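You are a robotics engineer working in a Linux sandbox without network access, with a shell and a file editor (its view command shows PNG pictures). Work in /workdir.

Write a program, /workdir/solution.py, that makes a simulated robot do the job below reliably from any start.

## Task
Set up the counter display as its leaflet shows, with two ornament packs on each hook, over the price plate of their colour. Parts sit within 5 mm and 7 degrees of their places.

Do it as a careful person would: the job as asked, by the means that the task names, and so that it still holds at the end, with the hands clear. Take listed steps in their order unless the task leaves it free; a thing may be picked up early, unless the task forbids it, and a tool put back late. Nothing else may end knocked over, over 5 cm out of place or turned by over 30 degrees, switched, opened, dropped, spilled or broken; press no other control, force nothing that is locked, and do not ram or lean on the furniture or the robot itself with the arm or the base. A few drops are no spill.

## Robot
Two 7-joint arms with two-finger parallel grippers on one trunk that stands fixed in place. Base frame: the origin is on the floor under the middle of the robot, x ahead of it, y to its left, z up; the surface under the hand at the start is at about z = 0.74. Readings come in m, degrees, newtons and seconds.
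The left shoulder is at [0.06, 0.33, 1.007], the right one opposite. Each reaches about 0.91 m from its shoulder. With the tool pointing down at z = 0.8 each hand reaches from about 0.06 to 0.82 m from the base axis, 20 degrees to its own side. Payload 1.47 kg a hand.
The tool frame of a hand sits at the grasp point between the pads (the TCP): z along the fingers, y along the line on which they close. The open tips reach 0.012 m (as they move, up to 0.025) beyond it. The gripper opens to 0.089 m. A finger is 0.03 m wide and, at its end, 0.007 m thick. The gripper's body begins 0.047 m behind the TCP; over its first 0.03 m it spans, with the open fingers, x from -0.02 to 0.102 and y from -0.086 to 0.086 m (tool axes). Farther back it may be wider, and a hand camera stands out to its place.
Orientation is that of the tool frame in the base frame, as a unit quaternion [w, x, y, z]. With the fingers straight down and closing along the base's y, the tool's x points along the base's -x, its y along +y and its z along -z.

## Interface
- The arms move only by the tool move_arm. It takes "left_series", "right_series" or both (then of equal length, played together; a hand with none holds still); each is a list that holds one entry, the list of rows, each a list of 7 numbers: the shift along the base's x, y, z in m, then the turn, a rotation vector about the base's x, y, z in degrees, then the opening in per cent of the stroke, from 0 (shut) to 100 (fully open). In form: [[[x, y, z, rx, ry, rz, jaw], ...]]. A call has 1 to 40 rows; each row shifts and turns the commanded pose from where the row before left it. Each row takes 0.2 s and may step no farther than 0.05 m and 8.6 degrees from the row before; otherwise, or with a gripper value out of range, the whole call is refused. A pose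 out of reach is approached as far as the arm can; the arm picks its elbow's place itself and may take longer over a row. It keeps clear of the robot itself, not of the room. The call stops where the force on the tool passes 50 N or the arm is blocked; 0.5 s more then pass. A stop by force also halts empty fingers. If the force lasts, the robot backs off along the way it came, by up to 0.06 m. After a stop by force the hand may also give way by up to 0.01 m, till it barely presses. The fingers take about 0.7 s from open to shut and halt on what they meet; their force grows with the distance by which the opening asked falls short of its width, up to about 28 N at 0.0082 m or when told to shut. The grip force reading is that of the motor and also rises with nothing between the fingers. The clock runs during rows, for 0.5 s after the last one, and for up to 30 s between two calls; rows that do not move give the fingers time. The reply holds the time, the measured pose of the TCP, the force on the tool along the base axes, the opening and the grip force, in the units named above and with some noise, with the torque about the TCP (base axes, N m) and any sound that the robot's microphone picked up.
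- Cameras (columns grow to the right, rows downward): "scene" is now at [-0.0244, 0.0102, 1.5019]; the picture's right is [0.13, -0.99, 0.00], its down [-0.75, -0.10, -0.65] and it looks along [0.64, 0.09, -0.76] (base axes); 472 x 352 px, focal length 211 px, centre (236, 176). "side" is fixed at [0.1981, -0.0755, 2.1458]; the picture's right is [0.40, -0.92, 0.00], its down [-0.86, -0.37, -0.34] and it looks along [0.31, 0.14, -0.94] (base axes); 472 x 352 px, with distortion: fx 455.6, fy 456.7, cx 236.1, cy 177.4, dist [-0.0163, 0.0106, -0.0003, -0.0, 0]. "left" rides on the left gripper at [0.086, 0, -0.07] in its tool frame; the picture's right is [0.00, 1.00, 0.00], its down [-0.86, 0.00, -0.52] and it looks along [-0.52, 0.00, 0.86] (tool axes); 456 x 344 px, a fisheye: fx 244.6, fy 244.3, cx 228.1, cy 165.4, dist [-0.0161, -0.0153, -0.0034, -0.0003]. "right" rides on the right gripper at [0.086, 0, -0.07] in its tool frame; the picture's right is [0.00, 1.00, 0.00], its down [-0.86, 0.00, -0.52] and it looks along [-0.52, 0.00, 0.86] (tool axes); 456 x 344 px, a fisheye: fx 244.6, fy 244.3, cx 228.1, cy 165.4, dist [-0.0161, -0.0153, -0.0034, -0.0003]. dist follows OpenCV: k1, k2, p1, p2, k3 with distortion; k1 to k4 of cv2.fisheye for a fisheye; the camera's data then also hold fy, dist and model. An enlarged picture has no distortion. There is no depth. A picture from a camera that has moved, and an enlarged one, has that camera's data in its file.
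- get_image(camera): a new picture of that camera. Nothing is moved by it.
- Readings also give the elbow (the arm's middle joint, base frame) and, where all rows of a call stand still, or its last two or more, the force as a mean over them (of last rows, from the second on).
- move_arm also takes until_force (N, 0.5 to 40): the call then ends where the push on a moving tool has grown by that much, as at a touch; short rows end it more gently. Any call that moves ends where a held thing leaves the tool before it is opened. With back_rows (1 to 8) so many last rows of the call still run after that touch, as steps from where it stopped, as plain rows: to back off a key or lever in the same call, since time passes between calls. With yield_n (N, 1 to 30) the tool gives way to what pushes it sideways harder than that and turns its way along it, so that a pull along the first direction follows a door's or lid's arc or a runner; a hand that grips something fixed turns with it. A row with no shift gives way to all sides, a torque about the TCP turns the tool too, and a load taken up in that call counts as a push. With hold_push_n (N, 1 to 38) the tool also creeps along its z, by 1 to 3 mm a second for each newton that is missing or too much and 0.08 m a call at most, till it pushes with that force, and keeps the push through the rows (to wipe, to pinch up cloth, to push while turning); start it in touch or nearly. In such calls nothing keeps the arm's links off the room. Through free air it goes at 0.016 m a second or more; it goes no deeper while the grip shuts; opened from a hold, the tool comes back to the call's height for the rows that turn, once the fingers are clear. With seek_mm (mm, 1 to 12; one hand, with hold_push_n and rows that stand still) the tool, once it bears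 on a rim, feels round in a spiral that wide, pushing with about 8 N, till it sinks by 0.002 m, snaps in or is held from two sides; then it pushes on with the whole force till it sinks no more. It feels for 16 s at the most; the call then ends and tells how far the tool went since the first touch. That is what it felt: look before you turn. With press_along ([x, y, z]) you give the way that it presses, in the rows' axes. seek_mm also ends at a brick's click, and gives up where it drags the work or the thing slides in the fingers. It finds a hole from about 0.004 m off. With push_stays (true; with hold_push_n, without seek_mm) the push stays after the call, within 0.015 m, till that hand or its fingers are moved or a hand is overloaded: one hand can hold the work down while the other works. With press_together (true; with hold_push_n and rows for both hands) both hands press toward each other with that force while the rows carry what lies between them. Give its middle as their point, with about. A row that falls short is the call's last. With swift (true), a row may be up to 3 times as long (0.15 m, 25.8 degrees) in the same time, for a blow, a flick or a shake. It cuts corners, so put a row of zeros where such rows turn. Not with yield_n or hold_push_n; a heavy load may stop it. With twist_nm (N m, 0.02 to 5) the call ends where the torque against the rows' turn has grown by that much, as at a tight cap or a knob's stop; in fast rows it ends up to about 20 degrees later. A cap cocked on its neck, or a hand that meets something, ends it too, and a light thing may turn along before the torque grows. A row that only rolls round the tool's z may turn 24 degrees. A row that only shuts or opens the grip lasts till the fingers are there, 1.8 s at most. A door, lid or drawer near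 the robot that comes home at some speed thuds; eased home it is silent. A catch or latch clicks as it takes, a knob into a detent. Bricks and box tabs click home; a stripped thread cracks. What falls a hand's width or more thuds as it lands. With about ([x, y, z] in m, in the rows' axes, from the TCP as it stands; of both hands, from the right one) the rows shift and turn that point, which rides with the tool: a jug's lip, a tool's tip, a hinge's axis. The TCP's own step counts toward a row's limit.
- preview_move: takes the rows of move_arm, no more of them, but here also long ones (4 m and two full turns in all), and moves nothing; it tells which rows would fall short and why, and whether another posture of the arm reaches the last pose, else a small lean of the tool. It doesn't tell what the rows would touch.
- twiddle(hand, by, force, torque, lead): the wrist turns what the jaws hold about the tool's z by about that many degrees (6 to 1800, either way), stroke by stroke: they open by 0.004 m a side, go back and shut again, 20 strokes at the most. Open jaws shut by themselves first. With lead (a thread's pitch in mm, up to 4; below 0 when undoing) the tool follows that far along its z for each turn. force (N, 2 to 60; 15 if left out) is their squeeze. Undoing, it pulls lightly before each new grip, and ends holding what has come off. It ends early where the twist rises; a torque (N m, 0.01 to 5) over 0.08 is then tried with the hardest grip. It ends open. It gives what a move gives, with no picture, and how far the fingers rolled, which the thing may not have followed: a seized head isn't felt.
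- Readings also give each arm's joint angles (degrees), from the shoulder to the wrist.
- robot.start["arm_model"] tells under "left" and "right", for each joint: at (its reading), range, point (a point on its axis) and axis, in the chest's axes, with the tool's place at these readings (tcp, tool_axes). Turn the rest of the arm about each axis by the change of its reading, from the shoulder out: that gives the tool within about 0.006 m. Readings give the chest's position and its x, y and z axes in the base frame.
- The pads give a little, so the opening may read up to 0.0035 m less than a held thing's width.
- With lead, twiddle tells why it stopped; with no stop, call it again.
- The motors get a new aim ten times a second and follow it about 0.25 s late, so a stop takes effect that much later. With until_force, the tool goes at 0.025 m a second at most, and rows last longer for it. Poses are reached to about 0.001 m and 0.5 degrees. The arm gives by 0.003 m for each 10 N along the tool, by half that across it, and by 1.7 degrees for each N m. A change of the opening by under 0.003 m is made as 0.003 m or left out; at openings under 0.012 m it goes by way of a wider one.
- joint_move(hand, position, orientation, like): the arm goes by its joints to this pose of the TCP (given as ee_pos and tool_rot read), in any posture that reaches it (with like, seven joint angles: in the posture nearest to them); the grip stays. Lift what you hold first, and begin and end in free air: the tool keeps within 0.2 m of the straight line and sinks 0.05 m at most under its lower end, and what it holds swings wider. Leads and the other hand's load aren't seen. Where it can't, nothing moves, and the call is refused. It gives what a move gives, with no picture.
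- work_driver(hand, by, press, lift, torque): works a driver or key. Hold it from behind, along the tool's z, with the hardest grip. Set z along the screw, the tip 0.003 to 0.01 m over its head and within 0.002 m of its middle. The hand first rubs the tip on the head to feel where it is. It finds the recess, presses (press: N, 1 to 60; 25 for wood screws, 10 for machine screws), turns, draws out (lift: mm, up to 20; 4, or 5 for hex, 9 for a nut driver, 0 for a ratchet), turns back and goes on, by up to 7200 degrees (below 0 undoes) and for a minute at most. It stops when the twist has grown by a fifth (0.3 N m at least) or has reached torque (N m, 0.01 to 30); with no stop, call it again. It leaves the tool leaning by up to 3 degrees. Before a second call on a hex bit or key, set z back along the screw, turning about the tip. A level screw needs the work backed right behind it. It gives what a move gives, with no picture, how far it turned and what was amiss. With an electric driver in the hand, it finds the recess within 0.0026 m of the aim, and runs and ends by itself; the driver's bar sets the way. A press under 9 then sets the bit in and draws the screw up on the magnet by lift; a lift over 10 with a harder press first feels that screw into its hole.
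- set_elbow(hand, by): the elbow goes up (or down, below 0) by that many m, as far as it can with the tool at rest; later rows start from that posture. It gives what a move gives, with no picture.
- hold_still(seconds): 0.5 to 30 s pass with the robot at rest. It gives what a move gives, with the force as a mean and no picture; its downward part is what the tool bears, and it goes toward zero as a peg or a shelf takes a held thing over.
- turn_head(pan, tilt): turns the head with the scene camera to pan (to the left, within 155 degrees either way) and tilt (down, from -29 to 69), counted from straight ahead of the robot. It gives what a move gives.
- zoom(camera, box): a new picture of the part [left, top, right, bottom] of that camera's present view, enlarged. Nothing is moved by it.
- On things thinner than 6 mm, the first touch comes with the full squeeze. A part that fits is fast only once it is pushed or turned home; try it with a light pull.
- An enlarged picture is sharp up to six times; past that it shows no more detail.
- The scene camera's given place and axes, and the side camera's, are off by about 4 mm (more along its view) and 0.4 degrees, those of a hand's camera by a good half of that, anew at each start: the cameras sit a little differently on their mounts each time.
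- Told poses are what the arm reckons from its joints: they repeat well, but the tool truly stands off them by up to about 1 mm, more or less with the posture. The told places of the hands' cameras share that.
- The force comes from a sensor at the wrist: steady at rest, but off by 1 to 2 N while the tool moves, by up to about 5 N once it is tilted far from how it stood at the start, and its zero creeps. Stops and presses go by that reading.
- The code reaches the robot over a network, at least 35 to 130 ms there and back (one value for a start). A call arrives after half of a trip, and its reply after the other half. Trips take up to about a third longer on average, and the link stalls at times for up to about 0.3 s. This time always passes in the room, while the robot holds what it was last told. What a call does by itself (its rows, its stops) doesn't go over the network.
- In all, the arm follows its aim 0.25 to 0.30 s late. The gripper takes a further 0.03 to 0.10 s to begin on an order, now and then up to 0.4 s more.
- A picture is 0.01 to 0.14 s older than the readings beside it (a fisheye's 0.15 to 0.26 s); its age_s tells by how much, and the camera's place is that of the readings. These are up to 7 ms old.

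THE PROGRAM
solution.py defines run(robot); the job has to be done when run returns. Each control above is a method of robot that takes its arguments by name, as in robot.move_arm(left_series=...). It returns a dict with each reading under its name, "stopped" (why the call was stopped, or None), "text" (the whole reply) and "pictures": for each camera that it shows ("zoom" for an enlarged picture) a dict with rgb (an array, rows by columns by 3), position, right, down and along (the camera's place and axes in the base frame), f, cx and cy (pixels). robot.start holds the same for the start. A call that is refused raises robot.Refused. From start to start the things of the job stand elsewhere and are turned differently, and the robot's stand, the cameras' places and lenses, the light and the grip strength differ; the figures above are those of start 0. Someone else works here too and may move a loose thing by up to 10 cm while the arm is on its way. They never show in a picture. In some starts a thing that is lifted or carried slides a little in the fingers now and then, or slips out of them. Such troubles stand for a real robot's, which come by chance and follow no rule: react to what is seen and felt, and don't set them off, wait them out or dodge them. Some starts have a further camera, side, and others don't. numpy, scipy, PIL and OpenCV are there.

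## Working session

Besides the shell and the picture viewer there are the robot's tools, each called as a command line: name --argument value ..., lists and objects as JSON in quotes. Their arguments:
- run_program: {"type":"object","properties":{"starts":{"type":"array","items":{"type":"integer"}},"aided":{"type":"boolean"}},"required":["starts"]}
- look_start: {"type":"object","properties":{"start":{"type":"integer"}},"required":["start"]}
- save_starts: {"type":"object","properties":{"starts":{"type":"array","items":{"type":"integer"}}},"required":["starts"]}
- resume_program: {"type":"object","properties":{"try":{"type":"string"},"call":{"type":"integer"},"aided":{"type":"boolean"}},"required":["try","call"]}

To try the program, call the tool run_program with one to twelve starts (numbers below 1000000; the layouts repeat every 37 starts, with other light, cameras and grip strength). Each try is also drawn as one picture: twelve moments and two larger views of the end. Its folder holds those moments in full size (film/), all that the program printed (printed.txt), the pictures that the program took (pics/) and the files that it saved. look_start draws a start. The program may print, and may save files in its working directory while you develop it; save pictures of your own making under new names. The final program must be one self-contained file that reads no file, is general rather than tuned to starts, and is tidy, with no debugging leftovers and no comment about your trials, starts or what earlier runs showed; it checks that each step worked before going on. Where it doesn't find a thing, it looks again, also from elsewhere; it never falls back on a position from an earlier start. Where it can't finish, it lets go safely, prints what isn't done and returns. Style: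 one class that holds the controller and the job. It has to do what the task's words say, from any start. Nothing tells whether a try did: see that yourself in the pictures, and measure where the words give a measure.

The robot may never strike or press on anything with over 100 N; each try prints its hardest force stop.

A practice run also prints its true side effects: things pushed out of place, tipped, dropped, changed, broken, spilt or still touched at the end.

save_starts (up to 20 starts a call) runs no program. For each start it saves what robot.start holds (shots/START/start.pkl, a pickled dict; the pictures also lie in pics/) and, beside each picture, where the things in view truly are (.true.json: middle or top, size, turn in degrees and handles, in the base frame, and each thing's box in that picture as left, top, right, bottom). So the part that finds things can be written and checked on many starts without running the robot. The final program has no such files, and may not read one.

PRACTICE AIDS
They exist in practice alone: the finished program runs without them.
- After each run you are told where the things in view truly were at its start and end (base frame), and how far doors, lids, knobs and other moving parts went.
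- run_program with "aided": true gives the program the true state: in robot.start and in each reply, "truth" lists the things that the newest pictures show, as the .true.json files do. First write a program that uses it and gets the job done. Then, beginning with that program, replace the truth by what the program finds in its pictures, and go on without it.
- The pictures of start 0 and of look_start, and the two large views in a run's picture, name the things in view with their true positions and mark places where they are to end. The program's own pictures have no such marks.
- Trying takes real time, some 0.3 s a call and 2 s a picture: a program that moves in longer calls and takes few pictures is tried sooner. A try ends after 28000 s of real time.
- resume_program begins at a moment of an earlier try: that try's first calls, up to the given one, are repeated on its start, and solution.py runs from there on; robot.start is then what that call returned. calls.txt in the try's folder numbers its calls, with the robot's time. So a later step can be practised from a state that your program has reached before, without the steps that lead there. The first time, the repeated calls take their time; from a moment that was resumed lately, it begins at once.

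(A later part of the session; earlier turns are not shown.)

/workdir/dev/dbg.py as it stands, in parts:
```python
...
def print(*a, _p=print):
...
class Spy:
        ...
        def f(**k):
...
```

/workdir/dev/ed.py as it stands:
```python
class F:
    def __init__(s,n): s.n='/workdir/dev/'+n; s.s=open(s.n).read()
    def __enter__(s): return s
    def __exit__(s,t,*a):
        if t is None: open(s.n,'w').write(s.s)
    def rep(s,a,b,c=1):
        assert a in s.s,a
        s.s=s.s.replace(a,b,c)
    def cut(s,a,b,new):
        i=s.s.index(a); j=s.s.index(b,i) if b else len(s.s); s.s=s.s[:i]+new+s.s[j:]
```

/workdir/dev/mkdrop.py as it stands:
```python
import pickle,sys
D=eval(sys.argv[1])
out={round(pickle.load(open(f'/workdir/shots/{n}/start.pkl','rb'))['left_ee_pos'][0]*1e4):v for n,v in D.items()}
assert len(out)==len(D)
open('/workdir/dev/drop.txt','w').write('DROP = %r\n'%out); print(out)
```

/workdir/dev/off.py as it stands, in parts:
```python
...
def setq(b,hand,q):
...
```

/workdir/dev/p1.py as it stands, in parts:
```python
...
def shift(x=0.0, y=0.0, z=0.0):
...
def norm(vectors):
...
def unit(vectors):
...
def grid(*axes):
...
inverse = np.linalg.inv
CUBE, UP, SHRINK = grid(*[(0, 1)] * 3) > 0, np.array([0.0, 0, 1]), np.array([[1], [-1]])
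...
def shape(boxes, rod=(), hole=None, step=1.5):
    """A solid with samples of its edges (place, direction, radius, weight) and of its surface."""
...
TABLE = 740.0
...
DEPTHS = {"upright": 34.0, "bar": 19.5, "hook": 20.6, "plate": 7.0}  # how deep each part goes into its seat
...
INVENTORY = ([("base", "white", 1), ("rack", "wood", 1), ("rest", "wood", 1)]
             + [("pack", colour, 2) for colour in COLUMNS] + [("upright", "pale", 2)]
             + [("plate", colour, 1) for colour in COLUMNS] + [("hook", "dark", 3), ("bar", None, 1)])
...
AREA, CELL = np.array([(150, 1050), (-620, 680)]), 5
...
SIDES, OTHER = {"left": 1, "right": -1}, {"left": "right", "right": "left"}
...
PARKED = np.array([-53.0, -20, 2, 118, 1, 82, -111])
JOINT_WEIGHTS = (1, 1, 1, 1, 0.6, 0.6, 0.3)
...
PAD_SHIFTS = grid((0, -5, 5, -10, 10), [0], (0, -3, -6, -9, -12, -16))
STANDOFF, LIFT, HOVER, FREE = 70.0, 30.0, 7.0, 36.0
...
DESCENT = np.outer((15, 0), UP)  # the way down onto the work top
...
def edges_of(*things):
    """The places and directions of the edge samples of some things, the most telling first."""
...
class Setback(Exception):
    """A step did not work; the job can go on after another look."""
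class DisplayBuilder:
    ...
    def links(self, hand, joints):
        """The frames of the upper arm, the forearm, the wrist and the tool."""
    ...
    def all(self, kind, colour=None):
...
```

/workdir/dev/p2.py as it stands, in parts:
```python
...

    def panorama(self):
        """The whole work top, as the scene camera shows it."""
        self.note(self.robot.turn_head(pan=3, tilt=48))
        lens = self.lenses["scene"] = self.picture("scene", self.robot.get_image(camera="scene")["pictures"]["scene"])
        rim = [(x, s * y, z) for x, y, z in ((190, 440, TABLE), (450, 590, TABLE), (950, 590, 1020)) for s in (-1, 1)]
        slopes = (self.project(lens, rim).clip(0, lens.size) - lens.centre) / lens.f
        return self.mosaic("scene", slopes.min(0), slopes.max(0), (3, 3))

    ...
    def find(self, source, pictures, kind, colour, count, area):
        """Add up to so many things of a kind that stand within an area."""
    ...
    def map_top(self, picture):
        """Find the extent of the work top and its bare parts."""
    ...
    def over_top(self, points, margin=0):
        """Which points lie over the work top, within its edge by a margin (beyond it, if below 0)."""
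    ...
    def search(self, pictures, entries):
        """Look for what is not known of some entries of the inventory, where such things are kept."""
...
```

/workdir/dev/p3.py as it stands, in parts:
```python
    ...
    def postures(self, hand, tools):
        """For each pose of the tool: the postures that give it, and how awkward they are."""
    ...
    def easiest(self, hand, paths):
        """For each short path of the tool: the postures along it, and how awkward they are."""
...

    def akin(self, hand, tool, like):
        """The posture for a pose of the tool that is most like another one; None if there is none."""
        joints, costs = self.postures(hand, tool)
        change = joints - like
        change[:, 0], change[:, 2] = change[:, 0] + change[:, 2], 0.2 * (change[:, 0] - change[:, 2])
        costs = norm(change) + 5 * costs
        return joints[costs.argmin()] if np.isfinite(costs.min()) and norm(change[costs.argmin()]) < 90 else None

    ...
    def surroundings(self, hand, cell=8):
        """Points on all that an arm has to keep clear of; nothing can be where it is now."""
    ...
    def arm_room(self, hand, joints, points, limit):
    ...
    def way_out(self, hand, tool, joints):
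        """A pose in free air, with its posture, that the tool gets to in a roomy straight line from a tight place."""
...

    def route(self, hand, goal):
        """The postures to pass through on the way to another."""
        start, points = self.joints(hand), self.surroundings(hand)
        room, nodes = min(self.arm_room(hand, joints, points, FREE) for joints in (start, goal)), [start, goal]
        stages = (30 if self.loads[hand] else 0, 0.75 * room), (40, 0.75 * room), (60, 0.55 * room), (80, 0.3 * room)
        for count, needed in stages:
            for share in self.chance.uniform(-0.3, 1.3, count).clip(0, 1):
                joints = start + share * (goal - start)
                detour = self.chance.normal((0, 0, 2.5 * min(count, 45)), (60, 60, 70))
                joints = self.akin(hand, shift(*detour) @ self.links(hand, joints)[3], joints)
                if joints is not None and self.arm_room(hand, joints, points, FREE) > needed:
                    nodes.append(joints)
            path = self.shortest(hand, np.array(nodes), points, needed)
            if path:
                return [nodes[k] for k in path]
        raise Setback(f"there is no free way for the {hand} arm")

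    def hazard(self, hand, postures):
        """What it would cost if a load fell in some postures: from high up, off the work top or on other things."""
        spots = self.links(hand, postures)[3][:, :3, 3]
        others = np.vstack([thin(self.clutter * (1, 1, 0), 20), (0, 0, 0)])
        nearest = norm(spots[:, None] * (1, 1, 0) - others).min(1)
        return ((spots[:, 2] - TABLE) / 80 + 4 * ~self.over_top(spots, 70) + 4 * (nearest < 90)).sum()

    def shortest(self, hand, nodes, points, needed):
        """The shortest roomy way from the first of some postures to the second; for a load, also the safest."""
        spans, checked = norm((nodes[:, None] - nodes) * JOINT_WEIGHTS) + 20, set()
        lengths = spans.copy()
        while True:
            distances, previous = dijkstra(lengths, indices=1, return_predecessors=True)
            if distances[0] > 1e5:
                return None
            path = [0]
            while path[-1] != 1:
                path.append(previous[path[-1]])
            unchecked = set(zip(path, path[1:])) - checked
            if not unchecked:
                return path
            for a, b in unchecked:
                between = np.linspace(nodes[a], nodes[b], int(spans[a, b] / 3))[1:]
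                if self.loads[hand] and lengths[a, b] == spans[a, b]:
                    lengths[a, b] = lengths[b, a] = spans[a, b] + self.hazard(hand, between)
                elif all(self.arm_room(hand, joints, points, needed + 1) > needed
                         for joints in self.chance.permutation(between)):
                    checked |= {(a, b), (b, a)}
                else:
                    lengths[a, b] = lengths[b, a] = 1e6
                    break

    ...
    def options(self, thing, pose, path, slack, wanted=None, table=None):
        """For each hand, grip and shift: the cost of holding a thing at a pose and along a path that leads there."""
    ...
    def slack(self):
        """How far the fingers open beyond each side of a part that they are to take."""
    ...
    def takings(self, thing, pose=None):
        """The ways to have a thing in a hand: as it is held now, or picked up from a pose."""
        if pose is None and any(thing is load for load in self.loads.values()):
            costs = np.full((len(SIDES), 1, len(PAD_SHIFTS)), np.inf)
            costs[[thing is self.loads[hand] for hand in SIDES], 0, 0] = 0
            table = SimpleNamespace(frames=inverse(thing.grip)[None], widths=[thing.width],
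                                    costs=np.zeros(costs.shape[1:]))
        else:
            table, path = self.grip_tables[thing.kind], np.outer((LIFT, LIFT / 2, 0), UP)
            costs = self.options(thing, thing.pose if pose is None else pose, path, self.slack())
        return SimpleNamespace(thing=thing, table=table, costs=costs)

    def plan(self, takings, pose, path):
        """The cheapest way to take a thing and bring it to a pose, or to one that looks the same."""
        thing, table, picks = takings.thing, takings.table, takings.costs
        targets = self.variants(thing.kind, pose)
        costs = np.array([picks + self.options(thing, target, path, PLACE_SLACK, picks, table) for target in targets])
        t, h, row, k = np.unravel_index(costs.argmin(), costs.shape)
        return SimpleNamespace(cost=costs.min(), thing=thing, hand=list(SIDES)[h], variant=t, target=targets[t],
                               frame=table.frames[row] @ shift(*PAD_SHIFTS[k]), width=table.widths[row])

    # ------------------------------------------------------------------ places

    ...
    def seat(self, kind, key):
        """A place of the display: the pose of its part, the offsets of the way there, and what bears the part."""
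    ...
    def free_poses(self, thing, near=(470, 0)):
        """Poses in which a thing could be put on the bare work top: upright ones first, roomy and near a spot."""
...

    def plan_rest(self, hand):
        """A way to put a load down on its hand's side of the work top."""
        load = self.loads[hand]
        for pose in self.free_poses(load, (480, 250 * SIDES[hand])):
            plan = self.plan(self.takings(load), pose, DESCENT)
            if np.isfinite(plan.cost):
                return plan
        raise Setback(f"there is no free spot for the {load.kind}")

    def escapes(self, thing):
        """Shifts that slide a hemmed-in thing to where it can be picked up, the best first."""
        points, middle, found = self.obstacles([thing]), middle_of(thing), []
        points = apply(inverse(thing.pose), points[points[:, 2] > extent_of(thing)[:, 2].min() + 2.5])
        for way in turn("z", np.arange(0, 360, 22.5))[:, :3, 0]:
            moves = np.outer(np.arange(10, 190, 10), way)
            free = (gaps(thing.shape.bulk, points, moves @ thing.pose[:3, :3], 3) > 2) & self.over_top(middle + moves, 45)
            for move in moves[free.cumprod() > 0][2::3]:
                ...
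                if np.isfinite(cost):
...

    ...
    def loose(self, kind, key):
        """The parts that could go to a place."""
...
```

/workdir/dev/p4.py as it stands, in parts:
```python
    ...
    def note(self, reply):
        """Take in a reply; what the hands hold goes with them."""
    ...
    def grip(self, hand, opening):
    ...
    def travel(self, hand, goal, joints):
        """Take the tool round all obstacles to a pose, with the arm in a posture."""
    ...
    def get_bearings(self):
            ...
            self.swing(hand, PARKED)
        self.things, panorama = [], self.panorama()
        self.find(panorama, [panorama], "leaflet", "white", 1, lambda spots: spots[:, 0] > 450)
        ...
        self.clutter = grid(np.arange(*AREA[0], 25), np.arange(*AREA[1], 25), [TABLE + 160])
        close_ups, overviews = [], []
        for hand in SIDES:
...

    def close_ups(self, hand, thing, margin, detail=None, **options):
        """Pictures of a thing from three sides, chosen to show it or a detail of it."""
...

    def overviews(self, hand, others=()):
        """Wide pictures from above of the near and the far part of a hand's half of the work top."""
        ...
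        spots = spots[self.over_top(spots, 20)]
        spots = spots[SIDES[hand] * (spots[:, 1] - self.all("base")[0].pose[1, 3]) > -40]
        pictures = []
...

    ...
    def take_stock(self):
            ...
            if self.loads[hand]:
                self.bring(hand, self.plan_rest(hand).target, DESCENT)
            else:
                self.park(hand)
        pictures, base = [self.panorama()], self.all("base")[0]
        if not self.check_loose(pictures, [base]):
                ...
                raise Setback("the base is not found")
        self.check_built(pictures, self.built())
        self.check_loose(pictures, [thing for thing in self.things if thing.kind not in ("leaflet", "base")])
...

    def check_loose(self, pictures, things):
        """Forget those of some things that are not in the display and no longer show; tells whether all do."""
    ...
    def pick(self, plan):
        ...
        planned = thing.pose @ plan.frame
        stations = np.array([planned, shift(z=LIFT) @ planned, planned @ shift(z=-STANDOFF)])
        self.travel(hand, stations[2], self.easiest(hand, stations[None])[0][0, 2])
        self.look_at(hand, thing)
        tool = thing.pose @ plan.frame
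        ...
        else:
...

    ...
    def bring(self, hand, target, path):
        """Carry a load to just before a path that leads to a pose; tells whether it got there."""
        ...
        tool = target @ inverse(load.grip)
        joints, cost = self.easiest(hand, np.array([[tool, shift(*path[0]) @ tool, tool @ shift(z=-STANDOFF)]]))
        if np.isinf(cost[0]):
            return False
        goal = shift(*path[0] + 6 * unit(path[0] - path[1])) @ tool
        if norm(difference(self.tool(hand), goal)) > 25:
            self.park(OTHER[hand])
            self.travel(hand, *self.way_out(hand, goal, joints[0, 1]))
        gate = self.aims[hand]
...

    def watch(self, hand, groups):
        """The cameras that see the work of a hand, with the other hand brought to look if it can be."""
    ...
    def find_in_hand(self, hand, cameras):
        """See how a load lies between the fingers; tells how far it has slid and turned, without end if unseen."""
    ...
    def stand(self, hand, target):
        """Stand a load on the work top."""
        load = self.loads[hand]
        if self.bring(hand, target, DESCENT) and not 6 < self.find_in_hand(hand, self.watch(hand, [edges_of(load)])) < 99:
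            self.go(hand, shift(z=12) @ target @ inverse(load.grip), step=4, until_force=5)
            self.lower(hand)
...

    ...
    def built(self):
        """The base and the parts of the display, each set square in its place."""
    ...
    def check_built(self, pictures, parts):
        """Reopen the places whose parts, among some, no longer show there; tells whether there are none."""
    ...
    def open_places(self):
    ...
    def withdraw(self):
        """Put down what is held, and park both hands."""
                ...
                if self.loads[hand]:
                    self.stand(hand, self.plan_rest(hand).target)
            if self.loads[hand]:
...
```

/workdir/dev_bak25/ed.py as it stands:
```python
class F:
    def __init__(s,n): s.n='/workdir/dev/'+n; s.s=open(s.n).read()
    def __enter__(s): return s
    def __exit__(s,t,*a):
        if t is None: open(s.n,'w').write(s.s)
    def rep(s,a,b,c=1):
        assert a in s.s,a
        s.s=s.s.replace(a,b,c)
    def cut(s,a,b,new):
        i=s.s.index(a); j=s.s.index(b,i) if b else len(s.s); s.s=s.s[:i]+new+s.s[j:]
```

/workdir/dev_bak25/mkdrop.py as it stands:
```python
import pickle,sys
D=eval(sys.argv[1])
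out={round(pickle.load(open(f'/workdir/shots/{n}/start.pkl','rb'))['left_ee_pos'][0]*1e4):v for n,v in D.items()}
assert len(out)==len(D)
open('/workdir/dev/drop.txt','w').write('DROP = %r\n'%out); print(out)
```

```bash
cd /workdir/dev; python3 - <<'E'
from ed import F
with F('p3.py') as f:
    f.cut('    def plan_rest(self','    def escapes(self','''    def resting_place(self, hand):
        """A pose on its own side of the work top to which a hand can bring its load; else the one that it has."""
        load = self.loads[hand]
        plans = (self.plan(self.takings(load), pose, DESCENT) for pose in self.free_poses(load, (480, 250 * SIDES[hand])))
        return next((plan.target for plan in plans if np.isfinite(plan.cost)), load.pose)

''')
with F('p4.py') as f:
    f.rep("self.bring(hand, self.plan_rest(hand).target, DESCENT)","self.bring(hand, self.resting_place(hand), DESCENT)")
    f.rep("self.stand(hand, self.plan_rest(hand).target)","self.stand(hand, self.resting_place(hand))")
    f.rep('''        if self.bring(hand, target, DESCENT) and not 6 < self.find_in_hand(hand, self.watch(hand, [edges_of(load)])) < 99:
''','''        if self.bring(hand, target, DESCENT):
            self.find_in_hand(hand, self.watch(hand, [edges_of(load)]))
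''')
E
cat > t_carry.py <<'E'
exec(open('/workdir/dev/off.py').read())
import glob
for d in sys.argv[1:]:
  out=[]
  for path in sorted(glob.glob(f'/workdir/runs/{d}/state*.pkl')):
    b=load(path)
    if any(b.loads.values()) or not b.open_places(): continue
    for h in SIDES: setq(b,h,PARKED)
    kind,key=b.open_places()[0]; pose,pth,_=b.seat(kind,key)
    if not b.loose(kind,key): continue
    plan=min((b.plan(b.takings(p),pose,pth) for p in b.loose(kind,key)),key=lambda o:o.cost)
    if np.isinf(plan.cost): continue
    h,t=plan.hand,plan.thing; tool=t.pose@plan.frame; up=shift(z=max(LIFT,DEPTHS.get(kind,0)+HOVER))@tool
    q=b.easiest(h,np.array([[tool,up,tool@shift(z=-STANDOFF)]]))[0][0,1]; setq(b,h,q); b.reading[h+'_opening']=plan.width/1000
    t.grip=inverse(plan.frame); t.width=plan.width; b.loads[h]=t
    g,q=b.way_out(h,b.tool(h),q); setq(b,h,q)
    tool=plan.target@plan.frame; J=b.easiest(h,np.array([[tool,shift(*pth[0])@tool,tool@shift(z=-STANDOFF)]]))[0]
    goal=b.way_out(h,shift(*pth[0]+6*unit(pth[0]-pth[1]))@tool,J[0,1])[1]
    t0=time.time(); r=b.route(h,goal); dt=time.time()-t0
    Q=np.vstack([np.linspace(a,c,12) for a,c in zip(r,r[1:])]); s=b.links(h,Q)[3]@t.grip@np.r_[t.shape.middle,1]
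    out.append('%s %d %.0f/%.0f/%.0f%s %.0fs'%(kind[:2],len(r)-1,s[0,2],s[:,2].max(),s[-1,2],'E'*int((~b.over_top(s,50)).any()),dt))
  print(d,' | '.join(out))
E
python3 t_carry.py 024_start39 024_start45 025_start21 025_start9
```

```text
024_start39 up 2 877/935/898 0s | up 1 876/898/898 0s | ba 2 833/979/950 0s | ho 2 825/957/956 0s | ho 2 793/956/956 1s | ho 2 793/983/956 1s | pl 2 814/819/805 1s | pl 2 866/950/815E 1s | pl 3 806/875/788 4s | pa 3 816/1036/882 2s | pa 3 816/890/879 1s | pa 2 880/885/879 1s | pa 2 816/982/882 2s | pa 2 816/906/906 1s | pa 2 816/906/906E 2s
024_start45 up 3 877/996/898 1s | up 2 877/908/897 2s | ba 2 801/950/950 1s | ho 2 796/1001/955 1s | ho 2 813/958/956E 1s | ho 2 793/957/955 0s | ho 2 833/999/957 0s | pl 2 814/871/810 0s | pl 2 805/859/815 1s | pl 2 806/968/938 1s | pa 4 848/1035/881 1s | pa 3 839/967/884 1s | pa 1 816/879/879 0s | pa 4 853/1090/894 1s | pa 2 816/992/881 1s | pa 5 798/1838/879E 1s | pa 3 816/985/884 1s
025_start21 up 1 877/897/897 0s | up 1 877/898/898 0s | ba 2 861/950/950 0s | ho 2 802/956/956 0s | ho 2 801/956/956 0s | ho 2 793/956/956 1s | pl 3 792/1039/891 1s
025_start9 up 2 877/976/898 0s | up 1 877/898/898 0s | up 2 876/922/898 0s
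```

```bash
cd /workdir/dev; sed -e 's/^    out.append/    if s[:,2].max()>1030: print(path[-8:],h,np.round(r).astype(int),b.links(h,np.array(r))[3][:,:3,3].round(),[b.arm_room(h,x,b.surroundings(h),FREE) for x in (r[0],r[-1])])\n    out.append/' t_carry.py > t_c2.py; python3 t_c2.py 024_start45 | sed 's/  */ /g' | tr '\n' ' ' | sed 's/\(0[0-9]*.pkl\)/\n\1/g'
```

```text
0580.pkl left [[ 44 63 9 43 -39 66 80]  [ 41 50 17 52 -43 72 80]  [-32 17 70 105 -39 46 45]  [-30 16 56 125 -51 24 55]  [-45 17 62 129 -54 20 50]] [[ 642. -166. 866.]  [ 617. -149. 964.]  [ 599. 39. 1048.]  [ 578. 93. 913.]  [ 589. 160. 899.]] [np.float64(36.0), np.float64(36.0)] 
0694.pkl right [[ 3 54 6 64 48 54 -95]  [ 1 38 9 70 42 59 -85]  [ 47 40 -11 51 -26 67 50]  [ 61 46 -10 65 -41 56 85]  [ 67 40 -21 84 -40 42 90]] [[ 781. -120. 866.]  [ 749. -113. 1003.]  [ 676. 76. 1105.]  [ 585. 204. 957.]  [ 582. 154. 908.]] [np.float64(36.0), np.float64(36.0)] 
0772.pkl right [[-164 -86 86 23 -90 -96 165]  [-110 -59 73 83 -96 -80 100]  [ -97 -13 88 41 -15 -4 -35]  [ -47 -3 65 87 -7 47 -95]  [ 26 28 4 86 -2 66 -140]  [ 36 27 -5 93 3 60 -140]] [[ 625. -263. 815.]  [ 585. -93. 1081.]  [ 393. -172. 1826.]  [ 644. -142. 1295.]  [ 588. -40. 928.]  [ 562. -20. 896.]] [np.float64(19.169945906669), np.float64(36.0)] 024_start45 up 3 877/996/898 1s | up 2 877/908/897 2s | ba 2 801/950/950 1s | ho 2 796/1001/955 1s | ho 2 813/958/956E 0s | ho 2 793/957/955 0s | ho 2 833/999/957 0s | pl 2 814/871/810 0s | pl 2 805/859/815 1s | pl 2 806/968/938 1s | pa 4 848/1035/881 1s | pa 3 839/967/884 1s | pa 1 816/879/879 0s | pa 4 853/1090/894 1s | pa 2 816/992/881 1s | pa 5 798/1838/879E 1s | pa 3 816/985/884 1s 
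```

```bash
cd /workdir/dev; python3 - <<'E'
from ed import F
with F('p3.py') as f:
    f.cut('    def route(self','    def hazard(self','''    def route(self, hand, goal):
        """The postures to pass through on the way to another."""
        ends, points = [self.joints(hand), goal], self.surroundings(hand)
        room, nodes = min(self.arm_room(hand, joints, points, FREE) for joints in ends), list(ends)

        def detours(path, count, rise, spread):
            for share in self.chance.uniform(-0.3, len(path) - 0.7, count):
                joints = np.array([np.interp(share, range(len(path)), angles) for angles in np.transpose(path)])
                joints = self.akin(hand, shift(*self.chance.normal(rise * UP, spread)) @ self.links(hand, joints)[3], joints)
                if joints is not None and self.arm_room(hand, joints, points, FREE) > needed:
                    yield joints

        for count, needed in ((0, 0.75 * room), (40, 0.75 * room), (60, 0.55 * room), (80, 0.3 * room)):
            nodes += detours(ends, count, 110, 65)
            path = self.shortest(hand, nodes, points, needed)
            if path:
                for _ in range(3 if self.loads[hand] else 0):
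                    path = self.shortest(hand, [*ends, *path[1:-1], *detours(path, 20, -20, 45)], points, needed)
                return path
        raise Setback(f"there is no free way for the {hand} arm")

''')
    f.rep("spans, checked = norm((nodes[:, None] - nodes) * JOINT_WEIGHTS) + 20, set()","spans, checked = norm((np.array(nodes)[:, None] - nodes) * JOINT_WEIGHTS) + 20, set()")
    f.rep('''            if not unchecked:
                return path
''','''            if not unchecked:
                return [nodes[k] for k in path]
''')
    f.rep('''    def akin(self''','''    def stations(self, hand, tool, offset):
        """The postures with the tool at a pose, at an offset from it and drawn back; None if they are out of reach."""
        joints, cost = self.easiest(hand, np.array([[tool, shift(*offset) @ tool, tool @ shift(z=-STANDOFF)]]))
        return joints[0] if np.isfinite(cost[0]) else None

    def akin(self''')
    f.rep('''            table, path = self.grip_tables[thing.kind], np.outer((LIFT, LIFT / 2, 0), UP)
            costs = self.options(thing, thing.pose if pose is None else pose, path, self.slack())
        return SimpleNamespace(thing=thing, table=table, costs=costs)
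''','''            table, pose = self.grip_tables[thing.kind], thing.pose if pose is None else pose
            costs = self.options(thing, pose, np.outer((LIFT, LIFT / 2, 0), UP), self.slack())
        return SimpleNamespace(thing=thing, pose=pose, table=table, costs=costs)
''')
    f.cut('''        t, h, row, k = np.unravel_index(costs.argmin(), costs.shape)''','''    # ------------------------------------------------------------------ places''','''        for t, h, row, k in zip(*np.unravel_index(costs.argsort(None)[:np.isfinite(costs).sum()], costs.shape)):
            hand, frame = list(SIDES)[h], table.frames[row] @ shift(*PAD_SHIFTS[k])
            if all(end is None or self.stations(hand, end @ frame, offset) is not None
                   for end, offset in ((takings.pose, LIFT * UP), (targets[t], path[0]))):
                return SimpleNamespace(cost=costs[t, h, row, k], thing=thing, hand=hand, frame=frame,
                                       width=table.widths[row], variant=t, target=targets[t])
        return SimpleNamespace(cost=np.inf)

''')
with F('p4.py') as f:
    f.rep('''        stations = np.array([planned, shift(z=LIFT) @ planned, planned @ shift(z=-STANDOFF)])
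        self.travel(hand, stations[2], self.easiest(hand, stations[None])[0][0, 2])
''','''        self.travel(hand, planned @ shift(z=-STANDOFF), self.stations(hand, planned, LIFT * UP)[2])
''')
    f.rep('''        joints, cost = self.easiest(hand, np.array([[tool, shift(*path[0]) @ tool, tool @ shift(z=-STANDOFF)]]))
        if np.isinf(cost[0]):
            return False
''','''        postures = self.stations(hand, tool, path[0])
        if postures is None:
            return False
''')
    f.rep("self.way_out(hand, goal, joints[0, 1])","self.way_out(hand, goal, postures[1])")
E
grep -n "plan_ahead" -A18 p3.py | tail -19 | head -3; python3 t_carry.py 024_start39 024_start45 025_start21 025_start9
```

```text
419:    def plan_ahead(self):
420-        """A stopover for a part that the growing display would put out of reach, if there is such a part."""
421-        real = list(self.things)
024_start39 up 2 877/926/898 1s | up 1 876/898/898 1s | ba 2 833/950/950 1s | ho 2 825/956/956 2s | ho 2 793/956/956 1s | ho 2 793/959/956 4s | pl 2 814/817/805 2s | pl 2 866/866/815 5s | pl 2 806/875/788 4s | pa 3 832/988/882 6s | pa 3 816/964/879 5s | pa 2 880/900/879 3s | pa 2 816/882/882 4s | pa 2 816/906/906E 3s | pa 2 816/906/906E 4s
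024_start45 up 3 877/958/898 4s | up 2 877/897/897 1s | ba 2 801/954/950 3s | ho 2 796/955/955 2s | ho 2 813/956/956E 2s | ho 2 793/955/955 1s | ho 2 833/957/957 1s | pl 2 814/850/810 1s | pl 3 805/836/815 3s | pl 2 806/961/938 2s | pa 3 848/894/881 4s | pa 2 839/1023/884 3s | pa 1 816/879/879 1s | pa 3 853/1041/894 4s | pa 2 816/881/881 2s | pa 2 816/976/879 2s | pa 2 816/884/884 4s
025_start21 up 1 877/897/897 1s | up 1 877/898/898 1s | ba 2 861/950/950 1s | ho 2 802/956/956 1s | ho 2 801/956/956 1s | ho 2 793/956/956 2s | pl 3 792/1048/891 5s
025_start9 up 2 877/955/898 1s | up 1 877/898/898 0s | up 2 876/951/898 1s
```

```bash
cd /workdir/dev; python3 - <<'E'
from ed import F
with F('p2.py') as f:
    f.rep('''    def panorama(self):
        """The whole work top, as the scene camera shows it."""
        self.note(self.robot.turn_head(pan=3, tilt=48))''','''    def panorama(self, pan=3):
        """The whole work top, as the scene camera shows it."""
        self.note(self.robot.turn_head(pan=pan, tilt=48))''')
with F('p4.py') as f:
    f.cut('''        self.things, panorama = [], self.panorama()''','''        close_ups, overviews = [], []''','''        self.things = []
        for pan in (3, -12, 18):
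            if not self.things:
                panorama = self.panorama(pan)
                self.find(panorama, [panorama], "leaflet", "white", 1, lambda spots: spots[:, 0] > 450)
        if not self.things:
            raise Setback("the leaflet is not found")
        self.map_top(panorama)
        self.clutter = grid(np.arange(*AREA[0], 25), np.arange(*AREA[1], 25), [TABLE + 160])
        leaflet, base = self.things[0], self.find_base(panorama)
''')
    f.rep('''    def close_ups(self''','''    def find_base(self, panorama):
        """Find the base in a panorama, or else with the cameras of the hands."""
        self.search([panorama], INVENTORY[:1])
        for hand in SIDES:
            if not self.all("base"):
                self.withdraw()
                self.search(self.overviews(hand), INVENTORY[:1])
        if not self.all("base"):
            raise Setback("the base is not found")
        return self.all("base")[0]

    def close_ups(self''')
    f.rep('''(spots[:, 1] - self.all("base")[0].pose[1, 3]) > -40]''','''(spots[:, 1] - self.all("leaflet")[0].pose[1, 3]) > -40]''')
    f.cut('''        pictures, base = [self.panorama()], self.all("base")[0]''','''        self.check_built(pictures, self.built())''','''        pictures = [self.panorama()]
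        self.check_loose(pictures, self.all("base"))
        if not self.all("base"):
            self.find_base(pictures[0])
''')
E
python3 - <<'E'
import pickle,json,glob
# leaflet vs base y offsets over the surveyed layouts
exec(open('/workdir/dev/off.py').read())
o=[]
for d in sorted(glob.glob('/workdir/runs/02[1-5]_*')):
    s=sorted(glob.glob(d+'/state*.pkl'))
    if s: b=load(s[0]); o.append(int(b.all('leaflet')[0].pose[1,3]-b.all('base')[0].pose[1,3]))
print(o)
E
grep -n "self.all(\"base\")" p*.py; grep -n "def search" -A5 dbg.py | cut -c1-200
```

```text
[-24, 33, -32, -27, -16, 4, 15, 1, -24, -25, -33, -26, -15, 5, 24, -14, 3, 2, 8, 20, 33, 39, -16, 16]
p3.py:311:        base = self.all("base")[0]
p4.py:132:            if not self.all("base"):
p4.py:135:        if not self.all("base"):
p4.py:137:        return self.all("base")[0]
p4.py:239:        self.check_loose(pictures, self.all("base"))
p4.py:240:        if not self.all("base"):
p4.py:428:        return self.all("base") + parts
64:    def search(self, pictures, entries):
65-        self.dump('search', pictures)
66-        old = list(self.things); super().search(pictures, entries); self.overlay(pictures, self.things, 'search')
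67-        log('search o%d' % self.shot, 'missing', self.missing(), 'weak', [(t.kind, np.round(t.pose[:3, 3]), *map(float, t.why[:3])) for t in self.things if not any(t is x for x in old) and (t.why[0
68-    def suggest(self, *a):
69-        q, self.quiet = self.quiet, True
```

```bash
cd /workdir/dev; python3 mkdrop.py "{7:{'upright':260,'hook':120},21:{'bar':250,'plate':200},3:{'bar':300,'pack':130},9:{'upright':400,'pack':200},13:{'plate':300,'upright':150},19:{'pack':150,'hook':300},1:{'bar':200,'hook':400},4:{'upright':200,'plate':140}}" && python3 mk.py extra=drop.txt
```

```text
{4464: {'upright': 260, 'hook': 120}, 4231: {'bar': 250, 'plate': 200}, 4298: {'bar': 300, 'pack': 130}, 4451: {'upright': 400, 'pack': 200}, 4517: {'plate': 300, 'upright': 150}, 4504: {'pack': 150, 'hook': 300}, 3943: {'bar': 200, 'hook': 400}, 3960: {'upright': 200, 'plate': 140}}
2171 lines
```

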